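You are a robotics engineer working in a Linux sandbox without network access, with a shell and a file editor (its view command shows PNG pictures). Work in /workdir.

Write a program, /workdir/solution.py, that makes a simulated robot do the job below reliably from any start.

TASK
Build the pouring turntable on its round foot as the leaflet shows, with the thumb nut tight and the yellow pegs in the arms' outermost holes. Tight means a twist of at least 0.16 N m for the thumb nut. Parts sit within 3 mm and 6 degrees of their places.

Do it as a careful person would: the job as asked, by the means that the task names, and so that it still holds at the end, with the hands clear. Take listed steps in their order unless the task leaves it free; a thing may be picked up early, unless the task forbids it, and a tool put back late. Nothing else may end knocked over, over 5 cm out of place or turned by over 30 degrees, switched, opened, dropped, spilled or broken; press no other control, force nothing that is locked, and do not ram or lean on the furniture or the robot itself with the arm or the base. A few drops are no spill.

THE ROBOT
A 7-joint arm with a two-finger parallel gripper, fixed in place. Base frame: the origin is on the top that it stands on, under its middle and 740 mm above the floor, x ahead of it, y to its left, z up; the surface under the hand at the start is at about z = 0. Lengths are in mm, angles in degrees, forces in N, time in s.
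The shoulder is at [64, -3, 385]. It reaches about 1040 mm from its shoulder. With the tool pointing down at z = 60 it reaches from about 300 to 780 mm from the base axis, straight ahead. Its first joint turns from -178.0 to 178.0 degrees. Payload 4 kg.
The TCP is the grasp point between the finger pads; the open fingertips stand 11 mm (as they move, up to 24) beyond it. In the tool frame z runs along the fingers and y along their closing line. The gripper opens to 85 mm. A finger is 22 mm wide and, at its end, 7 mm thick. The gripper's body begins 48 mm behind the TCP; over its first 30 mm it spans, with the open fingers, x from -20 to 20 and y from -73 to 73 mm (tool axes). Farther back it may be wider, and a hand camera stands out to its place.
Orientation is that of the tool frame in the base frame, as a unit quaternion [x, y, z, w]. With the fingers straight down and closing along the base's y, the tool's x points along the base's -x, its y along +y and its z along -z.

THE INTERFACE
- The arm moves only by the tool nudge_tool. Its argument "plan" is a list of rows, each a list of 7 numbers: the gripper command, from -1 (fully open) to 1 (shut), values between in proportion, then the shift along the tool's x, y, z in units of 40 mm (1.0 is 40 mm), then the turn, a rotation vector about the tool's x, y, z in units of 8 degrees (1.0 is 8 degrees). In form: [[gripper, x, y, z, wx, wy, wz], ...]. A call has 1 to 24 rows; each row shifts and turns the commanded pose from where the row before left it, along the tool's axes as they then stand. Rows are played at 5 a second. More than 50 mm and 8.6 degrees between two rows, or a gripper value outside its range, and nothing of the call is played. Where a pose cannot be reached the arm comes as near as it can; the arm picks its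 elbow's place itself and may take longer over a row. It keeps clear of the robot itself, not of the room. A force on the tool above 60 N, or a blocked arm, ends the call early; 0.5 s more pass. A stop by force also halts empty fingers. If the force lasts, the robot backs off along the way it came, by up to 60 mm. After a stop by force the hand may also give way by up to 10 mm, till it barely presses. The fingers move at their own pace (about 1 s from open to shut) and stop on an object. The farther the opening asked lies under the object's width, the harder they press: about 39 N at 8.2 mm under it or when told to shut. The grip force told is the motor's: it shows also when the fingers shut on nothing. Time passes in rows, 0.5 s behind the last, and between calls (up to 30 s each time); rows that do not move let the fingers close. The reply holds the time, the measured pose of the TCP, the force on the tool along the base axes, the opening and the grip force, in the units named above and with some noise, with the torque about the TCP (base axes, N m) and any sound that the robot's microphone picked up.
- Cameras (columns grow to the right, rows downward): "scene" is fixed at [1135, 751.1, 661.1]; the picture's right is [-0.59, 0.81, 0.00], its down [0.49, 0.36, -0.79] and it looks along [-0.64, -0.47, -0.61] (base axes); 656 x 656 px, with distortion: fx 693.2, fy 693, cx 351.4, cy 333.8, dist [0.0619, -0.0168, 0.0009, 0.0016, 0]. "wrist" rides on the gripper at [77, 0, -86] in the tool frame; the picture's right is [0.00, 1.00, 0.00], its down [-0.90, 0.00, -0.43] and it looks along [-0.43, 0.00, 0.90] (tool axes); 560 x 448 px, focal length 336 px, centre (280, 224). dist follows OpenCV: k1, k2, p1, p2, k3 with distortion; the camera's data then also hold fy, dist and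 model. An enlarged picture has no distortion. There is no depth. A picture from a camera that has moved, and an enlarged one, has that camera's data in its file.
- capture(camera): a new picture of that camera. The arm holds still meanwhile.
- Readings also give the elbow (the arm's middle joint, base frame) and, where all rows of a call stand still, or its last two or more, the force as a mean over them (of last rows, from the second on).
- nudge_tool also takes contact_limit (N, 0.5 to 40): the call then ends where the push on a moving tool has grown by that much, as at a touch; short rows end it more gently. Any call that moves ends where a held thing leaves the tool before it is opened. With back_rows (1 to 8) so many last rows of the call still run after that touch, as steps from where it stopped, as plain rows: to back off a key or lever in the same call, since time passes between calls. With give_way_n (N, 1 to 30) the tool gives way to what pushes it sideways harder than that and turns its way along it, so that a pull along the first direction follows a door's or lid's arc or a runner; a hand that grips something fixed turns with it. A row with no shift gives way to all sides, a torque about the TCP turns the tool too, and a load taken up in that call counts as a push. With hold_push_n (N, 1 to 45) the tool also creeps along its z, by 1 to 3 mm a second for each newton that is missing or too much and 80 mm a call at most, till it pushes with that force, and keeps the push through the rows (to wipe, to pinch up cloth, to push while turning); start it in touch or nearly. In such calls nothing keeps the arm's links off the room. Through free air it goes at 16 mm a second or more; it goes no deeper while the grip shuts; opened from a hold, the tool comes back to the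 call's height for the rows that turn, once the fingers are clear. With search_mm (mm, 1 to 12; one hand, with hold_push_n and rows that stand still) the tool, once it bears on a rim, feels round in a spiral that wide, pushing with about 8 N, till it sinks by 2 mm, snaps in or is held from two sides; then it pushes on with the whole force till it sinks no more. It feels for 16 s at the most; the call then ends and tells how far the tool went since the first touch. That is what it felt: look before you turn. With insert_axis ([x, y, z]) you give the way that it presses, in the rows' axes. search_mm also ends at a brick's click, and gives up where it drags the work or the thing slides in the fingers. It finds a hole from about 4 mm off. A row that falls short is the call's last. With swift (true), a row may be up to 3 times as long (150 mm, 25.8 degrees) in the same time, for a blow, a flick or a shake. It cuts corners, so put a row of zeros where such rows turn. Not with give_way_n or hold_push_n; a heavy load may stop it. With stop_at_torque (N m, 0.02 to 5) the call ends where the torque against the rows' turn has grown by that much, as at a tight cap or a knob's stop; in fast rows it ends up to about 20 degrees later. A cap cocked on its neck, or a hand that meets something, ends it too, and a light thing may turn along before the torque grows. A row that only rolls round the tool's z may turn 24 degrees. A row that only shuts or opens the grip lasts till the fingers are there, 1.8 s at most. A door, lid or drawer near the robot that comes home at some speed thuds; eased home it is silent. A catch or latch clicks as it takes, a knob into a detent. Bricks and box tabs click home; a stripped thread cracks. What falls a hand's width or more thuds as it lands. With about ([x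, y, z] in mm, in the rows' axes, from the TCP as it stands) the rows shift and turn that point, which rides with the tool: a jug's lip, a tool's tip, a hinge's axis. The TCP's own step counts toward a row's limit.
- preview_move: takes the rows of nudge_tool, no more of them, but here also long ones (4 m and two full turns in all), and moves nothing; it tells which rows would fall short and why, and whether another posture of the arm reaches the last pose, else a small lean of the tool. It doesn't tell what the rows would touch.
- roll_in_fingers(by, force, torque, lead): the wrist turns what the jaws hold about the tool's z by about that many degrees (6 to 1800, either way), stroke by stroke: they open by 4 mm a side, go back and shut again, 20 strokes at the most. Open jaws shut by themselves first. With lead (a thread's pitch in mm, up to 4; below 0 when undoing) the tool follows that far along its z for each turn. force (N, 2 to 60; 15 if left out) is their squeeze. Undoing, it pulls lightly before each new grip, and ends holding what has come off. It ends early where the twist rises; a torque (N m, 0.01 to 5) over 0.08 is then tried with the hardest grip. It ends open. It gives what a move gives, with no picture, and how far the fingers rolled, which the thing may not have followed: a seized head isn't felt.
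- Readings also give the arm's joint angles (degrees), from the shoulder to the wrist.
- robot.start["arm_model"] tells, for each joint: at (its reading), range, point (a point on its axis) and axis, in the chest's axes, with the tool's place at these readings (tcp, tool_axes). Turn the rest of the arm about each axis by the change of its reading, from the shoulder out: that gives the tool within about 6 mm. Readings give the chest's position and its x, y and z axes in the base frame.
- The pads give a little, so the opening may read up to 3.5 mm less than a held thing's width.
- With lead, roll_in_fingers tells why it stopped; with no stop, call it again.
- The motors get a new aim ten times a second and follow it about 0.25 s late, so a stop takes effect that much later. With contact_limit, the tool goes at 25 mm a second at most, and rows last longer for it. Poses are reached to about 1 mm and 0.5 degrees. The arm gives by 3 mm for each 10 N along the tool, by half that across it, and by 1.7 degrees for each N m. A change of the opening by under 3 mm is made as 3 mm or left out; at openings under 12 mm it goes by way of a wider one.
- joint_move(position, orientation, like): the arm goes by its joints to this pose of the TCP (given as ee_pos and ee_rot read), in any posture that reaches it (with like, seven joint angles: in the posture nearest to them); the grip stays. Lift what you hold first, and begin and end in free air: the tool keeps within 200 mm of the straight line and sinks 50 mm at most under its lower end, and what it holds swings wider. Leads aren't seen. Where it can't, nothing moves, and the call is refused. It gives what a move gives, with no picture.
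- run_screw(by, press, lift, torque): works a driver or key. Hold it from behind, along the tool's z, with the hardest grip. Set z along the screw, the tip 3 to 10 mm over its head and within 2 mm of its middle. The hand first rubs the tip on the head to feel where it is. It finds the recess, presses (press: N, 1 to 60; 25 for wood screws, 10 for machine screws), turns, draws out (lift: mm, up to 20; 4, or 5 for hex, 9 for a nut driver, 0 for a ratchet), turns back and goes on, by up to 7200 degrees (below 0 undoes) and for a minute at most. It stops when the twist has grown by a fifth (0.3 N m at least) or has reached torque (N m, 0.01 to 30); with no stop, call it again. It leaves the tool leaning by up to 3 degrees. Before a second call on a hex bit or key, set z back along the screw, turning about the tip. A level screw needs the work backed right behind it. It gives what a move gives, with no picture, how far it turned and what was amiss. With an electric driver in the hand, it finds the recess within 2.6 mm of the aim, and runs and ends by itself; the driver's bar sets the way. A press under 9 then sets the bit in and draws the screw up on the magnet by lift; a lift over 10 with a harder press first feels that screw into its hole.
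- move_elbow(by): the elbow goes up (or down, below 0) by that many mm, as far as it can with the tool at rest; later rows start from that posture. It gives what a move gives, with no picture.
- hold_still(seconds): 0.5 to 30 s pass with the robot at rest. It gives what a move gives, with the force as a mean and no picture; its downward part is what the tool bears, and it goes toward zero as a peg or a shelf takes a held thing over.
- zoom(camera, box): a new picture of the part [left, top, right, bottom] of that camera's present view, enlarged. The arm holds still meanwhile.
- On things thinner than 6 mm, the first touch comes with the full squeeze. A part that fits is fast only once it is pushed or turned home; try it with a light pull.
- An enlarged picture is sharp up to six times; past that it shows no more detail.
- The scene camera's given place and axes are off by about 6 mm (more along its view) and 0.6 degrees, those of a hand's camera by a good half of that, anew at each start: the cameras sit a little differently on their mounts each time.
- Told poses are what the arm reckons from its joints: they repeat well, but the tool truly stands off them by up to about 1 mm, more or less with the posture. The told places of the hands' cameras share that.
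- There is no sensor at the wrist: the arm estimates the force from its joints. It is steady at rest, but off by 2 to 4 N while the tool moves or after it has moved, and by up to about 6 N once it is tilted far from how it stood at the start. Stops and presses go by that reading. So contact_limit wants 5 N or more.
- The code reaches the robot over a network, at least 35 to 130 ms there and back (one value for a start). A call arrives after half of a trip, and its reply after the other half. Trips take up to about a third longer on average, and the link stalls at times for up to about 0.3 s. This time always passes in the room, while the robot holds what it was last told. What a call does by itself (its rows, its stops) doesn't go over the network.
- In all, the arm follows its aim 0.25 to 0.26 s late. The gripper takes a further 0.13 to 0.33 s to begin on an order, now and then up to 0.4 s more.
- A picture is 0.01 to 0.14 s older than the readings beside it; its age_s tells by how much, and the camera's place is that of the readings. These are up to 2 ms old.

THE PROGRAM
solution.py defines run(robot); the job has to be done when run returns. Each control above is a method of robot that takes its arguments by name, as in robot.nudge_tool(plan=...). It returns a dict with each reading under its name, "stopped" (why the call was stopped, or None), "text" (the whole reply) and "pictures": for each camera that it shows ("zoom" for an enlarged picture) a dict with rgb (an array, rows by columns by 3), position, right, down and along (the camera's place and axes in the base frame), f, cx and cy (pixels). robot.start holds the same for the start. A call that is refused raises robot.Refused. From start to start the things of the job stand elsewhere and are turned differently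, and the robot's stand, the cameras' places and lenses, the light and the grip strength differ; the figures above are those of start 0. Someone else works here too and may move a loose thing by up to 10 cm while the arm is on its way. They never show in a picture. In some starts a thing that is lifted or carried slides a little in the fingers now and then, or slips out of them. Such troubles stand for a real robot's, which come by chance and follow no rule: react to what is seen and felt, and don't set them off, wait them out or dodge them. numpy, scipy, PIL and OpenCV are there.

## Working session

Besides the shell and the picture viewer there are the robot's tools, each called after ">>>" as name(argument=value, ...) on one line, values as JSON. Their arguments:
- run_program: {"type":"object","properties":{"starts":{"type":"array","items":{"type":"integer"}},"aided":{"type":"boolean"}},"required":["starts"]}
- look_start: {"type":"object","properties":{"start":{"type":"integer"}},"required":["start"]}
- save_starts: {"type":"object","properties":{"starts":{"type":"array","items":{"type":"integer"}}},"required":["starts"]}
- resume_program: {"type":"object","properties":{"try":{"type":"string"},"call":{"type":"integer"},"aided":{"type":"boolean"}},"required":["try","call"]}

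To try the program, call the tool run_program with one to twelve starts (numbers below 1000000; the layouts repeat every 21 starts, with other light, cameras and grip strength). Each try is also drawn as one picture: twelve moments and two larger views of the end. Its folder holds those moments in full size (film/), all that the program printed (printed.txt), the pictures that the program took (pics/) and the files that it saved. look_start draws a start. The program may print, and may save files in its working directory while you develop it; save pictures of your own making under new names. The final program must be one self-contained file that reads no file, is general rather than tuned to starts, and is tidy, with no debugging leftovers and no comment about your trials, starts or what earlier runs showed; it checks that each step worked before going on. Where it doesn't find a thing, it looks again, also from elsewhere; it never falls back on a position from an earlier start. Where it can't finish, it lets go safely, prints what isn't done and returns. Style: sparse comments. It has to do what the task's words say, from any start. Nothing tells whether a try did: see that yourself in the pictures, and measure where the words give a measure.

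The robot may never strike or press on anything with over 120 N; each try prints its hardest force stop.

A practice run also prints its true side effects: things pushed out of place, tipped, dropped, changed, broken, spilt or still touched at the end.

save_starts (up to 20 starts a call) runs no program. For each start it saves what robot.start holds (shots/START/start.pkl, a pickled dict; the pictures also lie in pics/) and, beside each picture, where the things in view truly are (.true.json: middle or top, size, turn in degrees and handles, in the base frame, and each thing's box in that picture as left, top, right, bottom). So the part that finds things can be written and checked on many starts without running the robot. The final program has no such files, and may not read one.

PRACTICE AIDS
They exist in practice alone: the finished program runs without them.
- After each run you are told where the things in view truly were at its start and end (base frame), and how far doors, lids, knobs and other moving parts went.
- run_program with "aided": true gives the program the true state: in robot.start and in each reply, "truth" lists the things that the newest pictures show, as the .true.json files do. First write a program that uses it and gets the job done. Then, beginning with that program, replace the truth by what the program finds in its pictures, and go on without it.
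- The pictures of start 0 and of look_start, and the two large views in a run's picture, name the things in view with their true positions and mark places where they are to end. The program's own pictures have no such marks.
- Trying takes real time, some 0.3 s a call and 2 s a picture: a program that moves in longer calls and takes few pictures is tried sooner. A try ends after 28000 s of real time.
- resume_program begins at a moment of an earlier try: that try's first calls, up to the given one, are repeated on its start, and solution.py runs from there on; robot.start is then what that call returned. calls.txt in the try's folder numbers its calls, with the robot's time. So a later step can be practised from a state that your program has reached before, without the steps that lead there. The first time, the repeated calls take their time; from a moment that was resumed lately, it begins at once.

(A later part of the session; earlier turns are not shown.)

```bash
cd /workdir; cat dev/a_vision.py
```

```text
"""Builds the pouring turntable on its foot.

Parts are found by matching their outlines in the wrist camera's pictures. Each
one is measured again in the fingers, set in place by touch, and checked.
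Lengths are in mm and angles in degrees. A part's frame lies in the middle of
its top, with z up.
"""
from contextlib import suppress
from dataclasses import dataclass, replace
from functools import cache
from itertools import product
from typing import Callable

import cv2
import numpy as np
from scipy.optimize import least_squares
from scipy.spatial.transform import Rotation

inv = np.linalg.inv
norm = np.linalg.norm

STEEP = 18.0                # a grip that leans more is no good for fitting a part
FIXED = (0, 0, 0)


# ---------------------------------------------------------------- geometry

def rot(vector):
    return Rotation.from_rotvec(vector, degrees=True).as_matrix()


def rotvec(R):
    return Rotation.from_matrix(R).as_rotvec(degrees=True)


def pose(p=(0, 0, 0), R=None):
    T = np.eye(4)
    T[:3, 3] = p
    if R is not None:
        T[:3, :3] = R
    return T


def upright(p, yaw=0.0):
    return pose(p, rot([0, 0, yaw]))


def shifted(T, by):
    return pose(T[:3, 3] + by, T[:3, :3])


def raised(T, by):
    return shifted(T, [0, 0, by])


def turned_about(T, angle):
    """The motion that turns things about the upright line through T."""
    return upright(T[:3, 3], angle) @ pose(-T[:3, 3])


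def apply(T, points):
    return np.asarray(points, float) @ T[:3, :3].T + T[:3, 3]


def heading(yaw):
    return np.array([np.cos(np.radians(yaw)), np.sin(np.radians(yaw)), 0.0])


def bearing(vector):
    return np.degrees(np.arctan2(vector[1], vector[0]))


def yaw_of(T):
    return bearing(T[:, 0])


def tilt_of(T):
    return np.degrees(np.arccos(np.clip(T[2, 2], -1, 1)))


def lean_of(tool):
    return 180 - tilt_of(tool)


def levelled(T):
    """The pose with its tilt taken out the shortest way."""
    return pose(T[:3, 3], rot(tilt_of(T) * heading(bearing(T[:, 2]) - 90)) @ T[:3, :3])


def nearest(angle, to, period):
    """The angle, give or take whole periods, that lies nearest to another."""
    return to + (angle - to + period / 2) % period - period / 2


def pointing(yaw, lean=0.0, toward=0.0):
    """Tool axes: fingers down, camera on the side `yaw`, tips leaning `toward`."""
    return rot(lean * heading(toward - 90)) @ rot([0, 0, yaw]) @ np.diag([1.0, -1, -1])


def fingertip(opening):
    """How far the fingertips stand beyond the TCP."""
    return float(np.interp(opening, [0, 12, 24, 36.5, 50.4, 68, 85.2],
                           [24.1, 24.4, 24.2, 23.2, 21.0, 16.9, 10.8]))


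def standoff(tool, by):
    """A pose on the way in: above the tool, or behind it if it leans far."""
    return raised(tool, by) if lean_of(tool) < STEEP else tool @ pose([0, 0, -by])


def gap(a, b):
    """Level distance between two poses."""
    return norm(a[:2, 3] - b[:2, 3])


# ---------------------------------------------------------------- outlines
# An outline maps the camera's place, in the part's frame, to points and tangents.

def ring(radius, z=0.0, x=0.0, y=0.0, side=0):
    """A level circle; side 1 keeps the half that faces the camera, -1 the other."""
    def outline(eye):
        a = np.linspace(0, 2 * np.pi, int(np.clip(radius * 8, 40, 160)), endpoint=False)
        out = np.stack([np.cos(a), np.sin(a), 0 * a], 1)
        out = out[side * (out @ (eye - [x, y, 0])) >= 0]
        return out * radius + [x, y, z], np.cross([0, 0, 1], out)
    return outline


def cone(tip, base, height):
    """What shows of a cone's base circle, with the lines where its side turns out of sight."""
    points, tangents = ring(base, -height)(np.zeros(3))

    def outline(eye):
        limit = (tip - (base - tip) / height * eye[2]) / max(norm(eye[:2]), 1e-6)
        if limit < -0.99:
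            return points, tangents
        shows = points @ heading(bearing(eye)) > limit * base
        lines = flanks(base, 0, -height, tip)(eye)
        return np.vstack([points[shows], lines[0]]), np.vstack([tangents[shows], lines[1]])
    return outline


def segments(ends, spacing):
    points, tangents = [], []
    for a, b in np.asarray(ends, float):
        n = max(int(norm(b - a) / spacing), 4)
        points.append(a + (b - a) * np.linspace(0.07, 0.93, n)[:, None])
        tangents.append(np.tile((b - a) / norm(b - a), (n, 1)))
    return np.vstack(points), np.vstack(tangents)


def box(half_x, half_y, z=0.0, x=0.0, y=0.0):
    corners = np.array([[1, 1, 0], [-1, 1, 0], [-1, -1, 0], [1, -1, 0]]) * [half_x, half_y, 0]
    corners = corners + [x, y, z]
    return lines(np.stack([corners, np.roll(corners, 1, 0)], 1), (half_x + half_y) / 30)


def flanks(radius, top, bottom, tip=None):
    """The two lines where an upright cylinder or cone turns out of sight."""
    tip = tip or radius

    def outline(eye):
        limit = (tip + (radius - tip) * (top - eye[2]) / (top - bottom)) / max(norm(eye[:2]), 1e-6)
        sides = [heading(bearing(eye) + s * np.degrees(np.arccos(np.clip(limit, -1, 1)))) for s in (1, -1)]
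        return segments([[tip * s + [0, 0, top], radius * s + [0, 0, bottom]] for s in sides], 0.8)
    return outline


def lines(ends, spacing=0.8):
    edges = segments(ends, spacing)
    return lambda eye: edges


def square_exit(half, top, bottom):
    """As much of a square hole's lower edge as shows through it."""
    points, tangents = box(half, half, bottom)(None)

    def outline(eye):
        at_top = points + (eye - points) * (top - bottom) / (eye[2] - bottom)
        shows = abs(at_top[:, :2]).max(1) < half - 0.7
        return points[shows], tangents[shows]
    return outline


class Solid:
    """A part's outline from any side. It is made of drums (radius, top, bottom, and a
    cone's tip) and blocks (half x, half y, top, bottom, x); blocks only hide the marks."""

    def __init__(self, drums=(), blocks=(), marks=()):
        self.drums = [(radius, top, bottom, *(tip or [radius])) for radius, top, bottom, *tip in drums]
        self.blocks = blocks
        self.marks = list(marks)
        for radius, top, bottom, tip in self.drums:
            self.marks += [ring(tip, top), ring(radius, bottom), flanks(radius, top, bottom, tip)]
        self.points = np.vstack([mark(np.array([0, 500, 0]))[0] for mark in self.marks])
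        self.size = norm(self.points, axis=1).max()
        self.steps = np.geomspace(0.6, min(2 * self.size, 70), 36)

    def __call__(self, eye):
        points, tangents = (np.vstack(v) for v in zip(*(mark(eye) for mark in self.marks)))
        rays = (eye - points) / norm(eye - points, axis=1, keepdims=True)
        x, y, z = points.T[..., None] + rays.T[..., None] * self.steps
        hidden = np.zeros(x.shape, bool)
        for radius, top, bottom, tip in self.drums:
            across = tip + (radius - tip) * (top - z) / (top - bottom) - 0.15
            hidden |= (z < top) & (z > bottom) & (x * x + y * y < across ** 2)
        for half_x, half_y, top, bottom, middle in self.blocks:
            hidden |= (z < top) & (z > bottom) & (abs(x - middle) < half_x - 0.1) & (abs(y) < half_y - 0.1)
        shows = ~hidden.any(1)
        return (points[shows], tangents[shows]) if shows.any() else (points, tangents)


def ramp(value, low, high):
    return np.clip((value - low) / (high - low), 0, 1)


# Colour tests take log(R/G), log(B/G) and the brightness against the picture's.
def brass(r, b, light):
    return ramp(light + 0.25 * ramp(r - b, 0.4, 0.8), 0.3, 0.55) * (0.75 + 0.25 * ramp(r - b, 0.05, 0.3))


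def pale(r, b, light):
    return ramp(abs(r - b), 0.6, 0.35) * ramp(light, 0.3, 0.55)


def black(r, b, light):
    return ramp(abs(r - b), 0.7, 0.4) * (0.4 + 0.6 * ramp(light, 1.0, 0.65))


def teal(r, b, light):
    return (0.4 + 0.6 * ramp(b - r, 0.0, 0.15)) * ramp(light, 1.1, 0.85)


def orange(r, b, light):
    return ramp(r, 0.2, 0.33)


def blue(r, b, light):
    return ramp(b - r, 0.3, 0.5)


def any_colour(r, b, light):
    return np.ones_like(r)


def yellow(r, b, light):
    return ramp(-b - 3 * np.maximum(r, 0), 0.25, 0.6)


@dataclass(frozen=True, eq=False)
class Shape:
    name: str
    height: float
    radius: float           # of the piece that a close picture has to show
    colour: Callable
    face: Callable          # points that bear the colour
    outlines: tuple         # level ones, for finding
    edges: tuple = ()       # for measuring, if they differ
    symmetry: float = 0     # 0 if round
    width: float = 0        # between the fingers
    grip: float = 0         # fingertips below the top
    solid: Solid = None     # for a part that does not stand upright
    waist: float = 0        # how far below its top such a part is pinched
    rests: tuple = (0,)     # tilts at which it rests on a flat top


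def bored_disc(name, radius, height, colour, grip, rests=(0, 90)):
    top = (ring(5.3), ring(radius - 0.5))
    solid = Solid([(radius - 0.3, -0.2, 0.2 - height)], marks=[ring(5.3), ring(5.3, -height)])
    return Shape(name, height, radius, colour, ring(radius / 2 + 2.5), top,
                 top + (ring(radius, 0.5 - height, side=1),), width=2 * radius, grip=grip,
                 solid=solid, waist=height / 2, rests=rests)


def arm(name, half, colour, notched, peg_holes):
    """An arm with a notch in its face at height `notched`."""
    flat = -12 - notched
    ends = [(half / 2 - 8.2, 16, x) for x in (half / 2 + 8.2, -half / 2 - 8.2)]
    plain = (box(9.35, 9.35, flat), box(half, 16, flat))
    broken = (box(9.35, 9.35, -6), *(box(half_x, half_y, notched, x) for half_x, half_y, x in ends))
    holes = [tuple(ring(4.2, z, side * x) for x in peg_holes for side in (1, -1)) for z in (0, -12)]
    outlines, hole_top = (plain, 0) if notched else (broken, -6)
    blocks = [(half_x, half_y, 0, -12, x) for half_x, half_y, x in ends] + [(17, 16, hole_top, hole_top - 6, 0)]
    return Shape(name, 12, half + 4, colour, box(half / 2, 10), outlines,
                 outlines + (square_exit(9.35, hole_top, hole_top - 6),) + holes[0], symmetry=180, width=32, grip=10,
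                 solid=Solid(blocks=blocks, marks=plain + broken + holes[0] + holes[1]), waist=6,
                 rests=(0, 90, 180, 270))


SPACER = bored_disc("brass spacer", 12, 12, brass, grip=10)
BEARING = bored_disc("thrust bearing", 18, 11, pale, grip=9)
WASHER = bored_disc("steel washer", 15, 3, pale, grip=2.2, rests=(0,))
NUT = Shape("thumb nut", 14, 15, black, ring(11), (ring(4.35), ring(14.6)), width=30, grip=11,
            solid=Solid([(14.6, 0, -11.1), (8.6, -11.1, -14)], marks=[ring(4.35), ring(4.95, -14)]),
            waist=5.5, rests=(0, 90, 180))
HUB = Shape("hub", 37, 26, black, ring(7), (ring(5.3), box(8, 8), ring(20, -27.5, side=-1)),
            (ring(5.3), box(8, 8), ring(19.5, -27, side=1), ring(20, -36.5, side=1), flanks(20, -28, -36)),
            symmetry=90, width=18, grip=20,
            solid=Solid([(19.8, -27.2, -36.8)], [(8.8, 8.8, -0.4, -27.2, 0)],
                        [ring(5.3), ring(5.3, -37), box(8.6, 8.6, -0.4),
                         lines([[(x, y, -1), (x, y, -27)] for x, y in product((8.8, -8.8), repeat=2)])]),
            waist=11, rests=(0, 112))
GUARD = Shape("drip guard", 14, 26, pale, ring(16), (box(9.3, 9.3), ring(19.5)),
              (box(9.3, 9.3), square_exit(9.3, 0, -14), ring(62, -11.4, side=-1)),
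              symmetry=90, width=40, grip=9.5,
              solid=Solid([(19.7, 0, -11.4), (62, -11.4, -14)], marks=[box(9.3, 9.3), box(9.3, 9.3, -14)]),
              waist=5)
SHORT = arm("short arm", 100.4, orange, 0, (62, 87))
LONG = arm("long arm", 126, blue, -12, (87.3, 112.3))
PEG = Shape("peg", 44, 26, yellow, ring(5, -11), (ring(9, -11, side=-1), ring(9, -33, side=1)),
            (cone(2, 9, 11), ring(9, -33, side=1), ring(2), flanks(9, -11, -33)), width=18, grip=29,
            solid=Solid([(9, 0, -11, 2), (9, -11, -33), (4, -33, -44)]), waist=22, rests=(0, 90))

FOOT = Shape("foot", 104, 85, teal, ring(50, -90), (ring(80, -95),))
CROSS = Shape("crossed arms", 12, 130, blue, box(70, 12),
              (box(126, 16), box(16, 42, y=58.4), box(16, 42, y=-58.4)), symmetry=180)
SPINDLE_RINGS = (ring(2.98), ring(3.975, -1.3, side=-1), ring(4.97, -12.9, side=1))
SPINDLE = Shape("spindle", 104, 13, any_colour, ring(2), SPINDLE_RINGS, SPINDLE_RINGS + (flanks(3.975, -2, -11),))
SHANK = Shape("hub's top", 37, 16, black, ring(7), (box(8.1, 8.1), box(9, 9, -1.2)), symmetry=90)
HOLE = Shape("peg hole", 12, 9, any_colour, ring(2), (ring(4.2),))
LEAFLET = Shape("leaflet's lower edge", 0, 210, any_colour, ring(2), (lines([[(-200, 0, 2), (200, 0, 2)]], 3),),
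                symmetry=180)
RAILS = Shape("rails", 8, 26, any_colour, ring(2), (box(20, 14),), symmetry=180)


def whole(shape):
    return replace(shape, edges=(shape.solid,))


def middle_of(shape, T):
    return apply(T, [0, 0, -shape.height / 2])


def lowest_of(shape, T):
    return apply(T, shape.solid.points)[:, 2].min()


def attitudes(shape, step, yaw=0.0):
    """Ways in which a fallen part may be turned, about its middle; an arm lies along `yaw`."""
    if shape.symmetry == 180:
        turns = [rot([0, 0, yaw + turn]) @ rot(tilt * heading(toward)) @ rot([rest, 0, 0])
                 for turn, rest, tilt in product(range(-12, 13, 4), shape.rests, range(0, 41, 10))
                 for toward in range(0, 360, 90 if tilt else 360)]
    else:
        step = step / 2 if shape.solid.size > 50 else step
        turns = [rot([0, 0, toward]) @ rot([0, tilt, 0]) @ rot([0, 0, spin])
                 for tilt in np.arange(0, max(*shape.rests, 45) + step / 2 + 1, step)
                 for toward in np.arange(0, 360, min(step, 20) / max(np.sin(np.radians(tilt)), 0.01))
                 for spin in range(0, shape.symmetry or 1, 30)]
    return [pose(R=R) @ pose([0, 0, shape.height / 2]) for R in turns]


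# ---------------------------------------------------------------- pictures

MOUNT = pose([77, 0, -86], rot([0, -25.5, 0]) @ rot([0, 0, 90]))


def told_camera(picture):
    axes = np.array([picture["right"], picture["down"], picture["along"]], float).T
    return pose(picture["position"], rot(rotvec(axes)))


@dataclass
class Match:
    pose: np.ndarray
    score: float
    shares: tuple = ()      # of each outline that was seen


def ranked(matches):
    return sorted(matches, key=lambda match: -match.score)


def best_of(matches):
    return ranked(matches)[0]


def correlate(image, points, values, margin):
    """The mean of values times image over points, for each shift of the points."""
    stamp = np.zeros((2 * margin + 1,) * 2, np.float32)
    col, row = np.round(points[:, :2] + margin).astype(int).T
    np.add.at(stamp, (row, col), values / max(len(points), 1))
    return cv2.matchTemplate(image, stamp, cv2.TM_CCORR)


def agreement(field, points, tangents, margin):
    doubled = 2 * np.arctan2(tangents[:, 1], tangents[:, 0])
    return correlate(field[0], points, np.cos(doubled), margin) + correlate(field[1], points, np.sin(doubled), margin)


class View:
    """A picture from the wrist camera, with the poses of the tool and the camera."""

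    def __init__(self, picture, tool, mount_error, opening):
        self.tool = tool
        self.camera = tool @ MOUNT @ mount_error
        self.f = picture["f"]
        self.centre = np.array([picture["cx"], picture["cy"]]) - 0.5
        self.rgb = picture["rgb"].astype(np.float32)
        self.size = np.array(self.rgb.shape[1::-1])
        self.tones = cv2.GaussianBlur(np.sqrt(self.rgb + 20), (0, 0), 0.9)
        slopes = [cv2.Sobel(self.tones, cv2.CV_32F, *d, scale=1 / 8) for d in ((1, 0), (0, 1))]
        slope = np.sqrt(sum((s ** 2).sum(2) for s in slopes))
        self.noise = max(float(np.median(slope[slope > 1e-4])), 0.008) if slope.max() > 1e-4 else 1.0
        self.light = float(np.percentile(self.rgb.mean(2), 70)) + 6
        self.clear = self._clear_of_fingers(opening)

    def _clear_of_fingers(self, opening):
        mask = np.ones(self.rgb.shape[:2], np.float32)
        tip, half = fingertip(opening), opening / 2
        for side in (1, -1):
            corners = [[x, side * y, z] for z, reach, out in ((tip, 11, 8), (tip - 40, 18, 45), (-60, 20, 60))
                       for x in (reach, -reach) for y in (half - 1, half + out)]
            hull = cv2.convexHull(self.project(apply(self.tool, corners)).astype(np.int32))
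            cv2.fillConvexPoly(mask, hull, 0)
        return mask

    def project(self, points):
        v = (np.asarray(points) - self.camera[:3, 3]) @ self.camera[:3, :3]
        return self.centre + self.f * v[..., :2] / np.maximum(v[..., 2:], 1)

    def at_height(self, T, z):
        """The pose at height z that shows at the same place as T."""
        ray = T[:3, 3] - self.camera[:3, 3]
        return shifted(T, ray * (z - T[2, 3]) / ray[2])

    def pixel_size(self, point):
        return norm(point - self.camera[:3, 3]) / self.f

    @staticmethod
    def sample(image, pixels):
        pixels = pixels.astype(np.float32)
        return cv2.remap(image, pixels[..., 0], pixels[..., 1], cv2.INTER_LINEAR)

    def flatten(self, image, T, z, half, step):
        """The picture redrawn on the plane at height z of frame T."""
        K = np.array([[self.f, 0, self.centre[0]], [0, self.f, self.centre[1]], [0, 0, 1]])
        grid = np.array([[step, 0, -half * step], [0, step, -half * step], [0, 0, z], [0, 0, 1]])
        H = K @ (inv(self.camera) @ T)[:3] @ grid
        return cv2.warpPerspective(image, H, (2 * half + 1,) * 2,
                                   flags=cv2.INTER_LINEAR | cv2.WARP_INVERSE_MAP)

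    def _edge_field(self, T, z, half, step):
        """Edge directions on a plane, as doubled angles, of length 1 at clear edges."""
        zoom = step / self.pixel_size(T[:3, 3])
        tones = cv2.GaussianBlur(self.tones, (0, 0), zoom / 2) if zoom > 1.5 else self.tones
        flat = self.flatten(tones, T, z, half, step)
        seen = cv2.erode(self.flatten(self.clear, T, z, half, step), np.ones((5, 5))) > 0.99
        gx, gy = (cv2.Sobel(flat, cv2.CV_32F, *d, scale=1 / 8) for d in ((1, 0), (0, 1)))
        xx, yy, xy = ((a * b).sum(2) for a, b in ((gx, gx), (gy, gy), (gx, gy)))
        floor = (3 * np.sqrt(np.median((xx + yy)[seen])) + 0.01) ** 2 if seen.any() else 1
        weight = seen / (xx + yy + floor)
        return [(c * weight).astype(np.float32) for c in (yy - xx, -2 * xy)]

    def _tint(self, colour, T, z, half, step):
        rgb = cv2.GaussianBlur(self.flatten(self.rgb, T, z, half, step), (0, 0), 1) + 6
        return colour(np.log(rgb[..., 0] / rgb[..., 1]), np.log(rgb[..., 2] / rgb[..., 1]),
                      rgb.mean(2) / self.light).astype(np.float32)

    def scan(self, shape, T, reach, turn=180, count=1):
        """The best places for a shape within `reach` and `turn` of T, in T's plane."""
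        eye = apply(inv(T), self.camera[:3, 3])
        outlines = [o(eye) for o in shape.outlines]
        face = shape.face(eye)[0]
        extent = max(norm(p[:, :2], axis=1).max() for p, _ in outlines)
        step = max(0.8 * self.pixel_size(T[:3, 3]), extent / 90, extent * reach / 15000, reach / 330, 0.15)
        margin, inner = int(extent / step) + 2, int(reach / step) + 1
        half = margin + inner
        fields = {z: self._edge_field(T, z, half, step) for z in {round(p[0, 2], 1) for p, _ in outlines}}
        tint = self._tint(shape.colour, T, face[0, 2], half, step)
        yaws = [0.0]
        if shape.symmetry:
            span = min(turn, shape.symmetry / 2)
            lever = 12 if shape.symmetry == 90 else extent
            yaws = np.linspace(-span, span, 2 * int(span / np.degrees(2 * step / lever)) + 3)
        best = np.full((2 * inner + 1,) * 2, -1, np.float32)
        best_yaw = np.zeros_like(best)
        for yaw in yaws:
            R = rot([0, 0, yaw])
            score = 1.0
            for outline in shape.outlines:
                points, tangents = (v @ R.T for v in outline(R.T @ eye))
                field = fields[round(points[0, 2], 1)]
                score = score * np.maximum(agreement(field, points / step, tangents, margin), 0.05)
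            score = score ** (1 / len(outlines)) * correlate(tint, face @ R.T / step, 1.0, margin)
            best_yaw[score > best] = yaw
            best = np.maximum(best, score)
        matches = []
        for _ in range(count):
            row, col = np.unravel_index(best.argmax(), best.shape)
            place = upright([(col - inner) * step, (row - inner) * step, 0], best_yaw[row, col])
            matches.append(Match(T @ place, float(best[row, col])))
            cv2.circle(best, (int(col), int(row)), int(max(shape.width, 20) / step), -1, -1)
        return matches

    def scan_tipped(self, shape, poses, reach):
        """Each of the poses, which show at about the same place, shifted to where it suits best."""
        camera, drawings = self.camera[:3, 3], []
        plane = pose(middle_of(shape, poses[0]))
        for T in poses:
            points, tangents = shape.solid(apply(inv(T), camera))
            a, b = (camera - plane[:3, 3] + rays * (plane[2, 3] - camera[2]) / np.minimum(rays[:, 2:], -1)
                    for rays in (apply(T, points) - camera, apply(T, points + 0.05 * tangents) - camera))
            near = abs(a).max(1) < 160
            drawings.append((a[near], (b - a)[near]))
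        extent = max(abs(points).max(initial=1) for points, _ in drawings)
        step = max(0.8 * self.pixel_size(plane[:3, 3]), min(extent / 30, 2), 0.8)
        margin, inner = int(extent / step) + 2, int(reach / step) + 1
        field = [cv2.GaussianBlur(c, (0, 0), 0.6) for c in self._edge_field(plane, 0, margin + inner, step)]
        tint = self._tint(shape.colour, plane, 0, margin + inner, step)
        matches = []
        for T, (points, tangents) in zip(poses, drawings):
            doubled = np.exp(2j * np.arctan2(tangents[:, 1], tangents[:, 0]))
            lengthwise = (doubled * doubled.sum().conj()).real > 0
            score = np.minimum(1.6 * correlate(tint, 0.7 * points / step, 1.0, margin), 1)
            for some in (lengthwise, ~lengthwise):
                score *= np.sqrt(np.maximum(agreement(field, points[some] / step, tangents[some], margin), 0.02))
            row, col = np.unravel_index(score.argmax(), score.shape)
            scale = step * (camera[2] - middle_of(shape, T)[2]) / (camera[2] - plane[2, 3])
            matches.append(Match(shifted(T, [(col - inner) * scale, (row - inner) * scale, 0]), float(score[row, col])))
        return matches

    def _edges(self, points, tangents, reach):
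        """For each model point: the edge across its outline, the normal there, and if one was found."""
        pixels = self.project(points)
        along = self.project(points + 0.05 * tangents) - pixels
        along /= norm(along, axis=1, keepdims=True) + 1e-9
        normals = along[:, ::-1] * [1, -1]
        steps = np.arange(-reach - 1, reach + 1.01, 0.5)
        lines = pixels[:, None] + normals[:, None] * steps[:, None]
        profile = sum(self.sample(self.tones, lines + s * along[:, None]) for s in (-1.5, 0, 1.5)) / 3
        slope = norm(profile[:, 2:] - profile[:, :-2], axis=2)
        left, mid, right = slope[:, :-2], slope[:, 1:-1], slope[:, 2:]
        offsets = steps[2:-2]
        peaks = (mid >= left) & (mid > right) & (mid > 2.2 * self.noise)
        k = (peaks * np.sqrt(mid) * np.exp(-(offsets / reach) ** 2)).argmax(1)
        i = np.arange(len(k))
        bend = np.minimum(left[i, k] - 2 * mid[i, k] + right[i, k], -1e-9)
        offset = offsets[k] + np.clip(0.25 * (left[i, k] - right[i, k]) / bend, -0.25, 0.25)
        visible = self.sample(self.clear, pixels[:, None])[:, 0] > 0.5
        visible &= ((pixels > reach + 4) & (pixels < self.size - reach - 5)).all(1)
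        return pixels + normals * offset[:, None], normals, visible, visible & peaks[i, k]

    def _sight(self, shape, T, reach):
        """The misses, in pixels, of a shape at poses near T; which of its points show,
        which have an edge, and how many each outline has."""
        eye = apply(inv(T), self.camera[:3, 3])
        outlines = [o(eye) for o in shape.edges or shape.outlines]
        points, tangents = (np.vstack(v) for v in zip(*outlines))
        edges, normals, visible, found = self._edges(apply(T, points), tangents @ T[:3, :3].T, reach)
        return (lambda T: ((self.project(apply(T, points)) - edges) * normals).sum(1),
                visible, found, [len(p) for p, _ in outlines])

    def fit(self, shape, T, shift, turn, prior=None, reach=1.5, axes=None, others=()):
        """Draws a shape from T onto the edges, here and in other views. `shift` and `turn`
        tell how far, along and about `axes`, it is likely to lie from the prior pose."""
        prior = T if prior is None else prior
        axes = np.eye(3) if axes is None else axes
        sigma = np.maximum(np.r_[shift, turn], 1e-4)
        size = self.pixel_size(T[:3, 3])

        def placed(x):
            return pose(prior[:3, 3] + axes @ x[:3], rot(axes @ x[3:]) @ prior[:3, :3])

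        def misses(x):
            return np.concatenate([miss(placed(x)) for miss in sights])

        x = np.r_[axes.T @ (T[:3, 3] - prior[:3, 3]), axes.T @ rotvec(T[:3, :3] @ prior[:3, :3].T)]
        for span in (reach, reach, 0.7, 0.4, 0.25, 0.25):
            span = round(max(span / size, 2.5))
            sights, *more = zip(*(view._sight(shape, placed(x), span) for view in (self, *others)))
            visible, found, counts = map(np.concatenate, more)
            for _ in range(4):
                miss = misses(x)
                J = np.stack([(misses(x + d) - miss) / 0.01 for d in np.eye(6) * 0.01], 1)
                weight = found * 0.5 / (1 + (miss / max(span / 4, 0.7)) ** 2) ** 2
                x = x - np.linalg.solve(J.T @ (J * weight[:, None]) + np.diag(sigma ** -2),
                                        J.T @ (weight * miss) + x / sigma ** 2)
        hit = found & (abs(misses(x)) < 0.7 + 0.14 / size)
        cuts = np.cumsum(counts)[:-1]
        shares = tuple(h.sum() / v.sum() if v.sum() > 0.15 * len(v) + 3 else np.nan
                       for h, v in zip(np.split(hit, cuts), np.split(visible, cuts)))
        score = 0.0 if visible.sum() < 30 or np.isnan(shares).all() else float(np.nanmean(shares))
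        return Match(placed(x), score, shares)


def scan_pair(views, shape, poses, reach):
    """Each of the poses, shifted to where two views agree that it suits best."""
    eyes = [view.camera[:3, 3] for view in views]
    matches = []
    for pair in zip(*(view.scan_tipped(shape, poses, reach) for view in views)):
        rays = np.array([middle_of(shape, pair[0].pose) - eyes[0], eyes[1] - middle_of(shape, pair[1].pose)])
        lengths = np.linalg.lstsq(rays.T, eyes[1] - eyes[0], rcond=None)[0]
        miss = norm(lengths @ rays - eyes[1] + eyes[0])
        matches.append(Match(shifted(pair[0].pose, (lengths[0] - 1) * rays[0]),
                             (pair[0].score + pair[1].score) / 2 / (1 + (miss / 4) ** 2)))
    return matches


def locate_fallen(views, shape, guess, reach):
    """A part's pose, however it lies, from two views."""
    middle = middle_of(shape, guess)
    starts = []
    for match in ranked(scan_pair(views, shape, [shifted(T, middle) for T in attitudes(shape, 15, yaw_of(guess))], reach)):
        if len(starts) < 8 and all(match.pose[:3, 2] @ T[:3, 2] < 0.96 or gap(match.pose, T) > 8 for T in starts):
            starts.append(match.pose)
    fits = []
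    by = 3 if shape.solid.size > 50 else 6
    for T in starts:
        middle = pose(middle_of(shape, T))
        near = best_of(scan_pair(views, shape, [middle @ pose(R=rot([x, y, 0])) @ inv(middle) @ T
                                                for x, y in product((0, -by, by), repeat=2)], 4))
        match = near
        for _ in range(2):
            match = views[0].fit(whole(shape), match.pose, (5, 5, 5), (8, 8, 8), reach=1.2, others=views[1:])
        fits.append(Match(match.pose, match.score * min(near.score / 0.3, 1), match.shares))
    return best_of(fits)
```

```bash
cd /workdir; cat dev/b_hand.py
```

```text
# ---------------------------------------------------------------- the hand

class Trouble(Exception):
    """A step that could not be done."""


class Missing(Trouble):
    """A part that was looked for in vain."""


class Blocked(Trouble):
    """The hand met something on its way."""


def slab_points(*layers):
    """Points that fill two mirrored slabs; a layer gives z and the limits of x and of y."""
    def spaced(low, high):
        return np.linspace(low, high, int(np.max(np.abs(np.subtract(high, low))) / 8) + 2)

    sections = np.vstack([spaced(a, b) for a, b in zip(layers, layers[1:])])
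    return np.array([(x, side * y, z) for z, x0, x1, y0, y1 in sections
                     for x, y, side in product(spaced(x0, x1), spaced(y0, y1), (1, -1))])


HIGH = 260.0                # the tool can turn freely at this height
FOLDED = 255.0              # the wrist comes no nearer to the shoulder
# The gripper's body, the wrist and the camera, in the tool frame.
BODY = np.vstack([slab_points((-48, -20, 20, 4, 72), (-62, -20, 20, 4, 72), (-78, -38, 38, 4, 60),
                              (-100, -45, 45, 4, 45), (-150, -45, 45, 4, 45)),
                  slab_points((-75, 55, 100, 4, 45), (-105, 55, 100, 4, 45))])


@cache
def finger_points(opening):
    tip, half = fingertip(opening), opening / 2
    return slab_points(*[(tip - back, -wide, wide, half, half + thick) for back, wide, thick
                         in ((0, 11, 8), (12, 11, 9), (24, 11, 14), (36, 13, 24), (tip + 36, 18, 55 - half / 1.5))])


def hand_points(opening):
    return np.vstack([finger_points(opening), BODY])


class Hand:
    """Moves the tool to poses in the base frame and takes its pictures."""

    def __init__(self, robot):
        self.robot = robot
        self.command = -1.0
        self.mount_error = np.eye(4)
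        self.offsets = []
        self.read(robot.start)
        self.aim = self.pose
        self.lens = robot.start["pictures"]["wrist"]
        self.model = model = robot.start["arm_model"]
        shoulder, elbow, wrist = (np.array(model["point"][i]) for i in (1, 3, 5))
        self.shoulder = np.r_[model["point"][0][:2], shoulder[2]] + robot.start["chest position"]
        self.upper_arm, self.forearm = norm(elbow - shoulder), norm(wrist - elbow)
        self.length = norm(model["tcp"] - wrist)

    def read(self, reply):
        """Takes in a reply; tells why the move fell short, if it did."""
        self.reply = reply
        self.pose = pose(reply["ee_pos"], Rotation.from_quat(reply["ee_rot"]).as_matrix())
        self.opening = reply["gripper_width"]
        self.joints = reply["joint angles"]
        return reply["stopped"] or ("out of reach" if "out of reach" in reply["text"] else None)

    def outward(self, point):
        return bearing(point[:3] - self.shoulder)

    def wrist(self, T):
        return apply(T, [0, 0, -self.length]) - self.shoulder

    def reaches(self, T):
        return norm(self.wrist(T)) < self.upper_arm + self.forearm - 16

    def within_reach(self, T):
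        while not self.reaches(T):
            T = shifted(T, -5 * self.wrist(T) / norm(self.wrist(T)))
        return T

    def slope(self, T):
        """How far the forearm points outward from straight down, with the elbow up."""
        wrist = self.wrist(T)
        span = norm(wrist)
        cosine = (self.forearm ** 2 + span ** 2 - self.upper_arm ** 2) / (2 * self.forearm * span)
        return np.degrees(np.arcsin(np.clip(cosine, -1, 1)) + np.arcsin(wrist[2] / span))

    def bend(self, T):
        """The wrist's bend in the arm's plane. Where it passes zero, the wrist flips over."""
        return self.slope(T) - np.degrees(np.arctan2(T[:3, 2] @ heading(bearing(self.wrist(T))), -T[2, 2]))

    def can_take(self, T):
        """Whether the arm reaches a pose with its wrist unflipped and the hand's body clear of low things."""
        out = bearing(self.wrist(T))
        aside = np.degrees(np.arcsin(T[:3, 2] @ heading(out + 90)))
        forearm = pointing(0, self.slope(T), out)[:, 2] @ T[:3, :3]     # in the tool's axes
        return (self.reaches(T) and norm(self.wrist(T)) > FOLDED and self.bend(T) > 5 - abs(aside) / 2
                and forearm[2] > -0.35 and abs(bearing(forearm)) < 168 and apply(T, BODY)[:, 2].min() > 25)

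    def comfortable(self, tip, yaw, beyond=0.0):
        """The pose, leaning no more than it must, whose point `beyond` the TCP is at `tip`."""
        out = self.outward(tip)
        near = self.reaches(pose(tip + [0, 0, beyond], pointing(yaw)))
        toward = nearest(yaw, out + 180, 180) if near else out
        for lean in np.arange(0, 18 if near else 50, 0.5):
            T = pose(tip, pointing(yaw, lean, toward)) @ pose([0, 0, -beyond])
            if self.reaches(T) and self.bend(T) > 9:
                break
        return T

    def path(self, start, goal, twist, step):
        """Poses up to the goal, and the wrist's twist there; it turns away from its stop."""
        yaws = [nearest(yaw_of(T), self.outward(T[:, 3]) + by, 360) for T, by in ((start, twist), (goal, 0))]
        leans = [rot([0, 0, -yaw]) @ T[:3, :3] for yaw, T in zip(yaws, (start, goal))]
        swing, way = rotvec(leans[1] @ leans[0].T), goal[:3, 3] - start[:3, 3]
        if abs(nearest(yaws[1] - yaws[0], 0, 360)) < 5:
            yaws[1] = nearest(yaws[1], yaws[0], 360)
        count = int(max(norm(way) / step, (abs(yaws[1] - yaws[0]) + norm(swing)) / 8)) + 1
        poses = [pose(start[:3, 3] + t * way,
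                      rot([0, 0, yaws[0] + t * (yaws[1] - yaws[0])]) @ rot(t * swing) @ leans[0])
                 for t in np.linspace(0, 1, count + 1)[1:]]
        return poses, yaws[1] - self.outward(goal[:, 3])

    def play(self, poses, **options):
        """Runs through the poses; tells why it stopped, if it did."""
        for first in range(0, len(poses), 24):
            chain = [self.aim] + poses[first:first + 24]
            steps = [inv(a) @ b for a, b in zip(chain, chain[1:])]
            plan = [[self.command, *map(float, s[:3, 3] / 40), *map(float, rotvec(s[:3, :3]) / 8)]
                    for s in steps]
            stopped = self.read(self.robot.nudge_tool(plan=plan, **options))
            self.aim = chain[-1]
            if stopped:
                self.aim = self.pose
                if "row's line" in stopped:
                    way = chain[-1][:3, 3] - chain[0][:3, 3]
                    row = min(chain, key=lambda T: norm(T[:3, 3] - self.pose[:3, 3]))
                    self.aim = shifted(row, way * (way @ (self.pose - row)[:3, 3]) / max(way @ way, 1e-6))
                return stopped
        return None

    def feel(self, *goals, step=40.0, settle=0, **options):
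        """Moves through the goals; tells why it stopped, if it did."""
        poses, twist = [self.aim], self.joints[6]
        for goal in goals:
            more, twist = self.path(poses[-1], goal, twist, step)
            poses += more
        return self.play(poses[1:] + poses[-1:] * settle, **options)

    def move(self, *goals, **options):
        stopped = self.feel(*goals, **options)
        if stopped:
            raise (Blocked if "force" in stopped else Trouble)(f"the hand did not get there ({stopped})")
        if options.get("settle"):
            self.trim()

    def trim(self):
        """Takes up the difference between where the resting tool is and where it was sent."""
        error = self.pose[:3, 3] - self.aim[:3, 3]
        twist = rotvec(self.pose[:3, :3] @ self.aim[:3, :3].T)
        self.aim = pose(self.aim[:3, 3] + 0.7 * error, rot(0.5 * twist) @ self.aim[:3, :3])

    def flipped(self):
        return abs(self.joints[2]) > 60 or abs(self.joints[4]) > 100 or self.joints[5] < -5

    def pose_at(self, joints):
        """The tool's pose for joint angles, in the chest's frame."""
        model, T = self.model, np.eye(4)
        for at, point, axis, angle in zip(model["at"], np.array(model["point"]), np.array(model["axis"]), joints):
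            T = T @ pose(point, rot((angle - at) * axis)) @ pose(-point)
        return T @ pose(model["tcp"], rot(rotvec(np.transpose(model["tool_axes"]))))

    def turn_joint(self, index, angle):
        by = np.eye(7)[index] * (angle - self.joints[index])
        frame = self.aim @ inv(self.pose_at(self.joints))
        self.play([frame @ self.pose_at(self.joints + t * by) for t in np.linspace(0, 1, int(norm(by) / 6) + 2)])

    def unflip(self):
        """Brings the wrist back to its usual side and the elbow up, in free air."""
        out = max(self.outward(self.aim[:, 3]), 40)
        self.feel(pose(self.shoulder * [1, 1, 0] + 420 * heading(out) + [0, 0, HIGH], pointing(yaw_of(self.aim))))
        if abs(self.joints[4]) > 100 or self.joints[5] < 0:
            for index, angle in ((5, 25 * np.sign(self.joints[5])), (6, 0), (4, 0), (5, 50)):
                self.turn_joint(index, angle)
        self.read(self.robot.move_elbow(by=400))

    def set_opening(self, opening):
        self.command = float(np.clip(1 - opening / 42.5, -1, 1))

    def grip(self, opening):
        self.set_opening(opening)
        self.play([self.aim])

    def look(self, point=None, radius=0.0):
        """A picture, enlarged to `radius` round a point if one is given."""
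        if point is None:
            picture = self.robot.capture(camera="wrist")["pictures"]["wrist"]
        else:
            size = np.array(self.lens["rgb"].shape[1::-1])
            v = apply(inv(self.pose @ MOUNT @ self.mount_error), point)
            depth = max(v[2], 20)
            middle = [self.lens["cx"], self.lens["cy"]] + self.lens["f"] * v[:2] / depth
            half = size / 2 * np.clip(self.lens["f"] * radius / depth / (size[1] / 2), 1 / 6, 0.9)
            middle = np.clip(middle, half, size - half)
            corners = [int(round(c)) for c in np.r_[middle - half, middle + half]]
            picture = self.robot.zoom(camera="wrist", box=corners)["pictures"]["zoom"]
        tool = told_camera(picture) @ inv(MOUNT)
        self.offsets.append(self.pose[:3, 3] - tool[:3, 3])
        return View(picture, shifted(tool, np.median(self.offsets, axis=0)), self.mount_error, self.opening)
```

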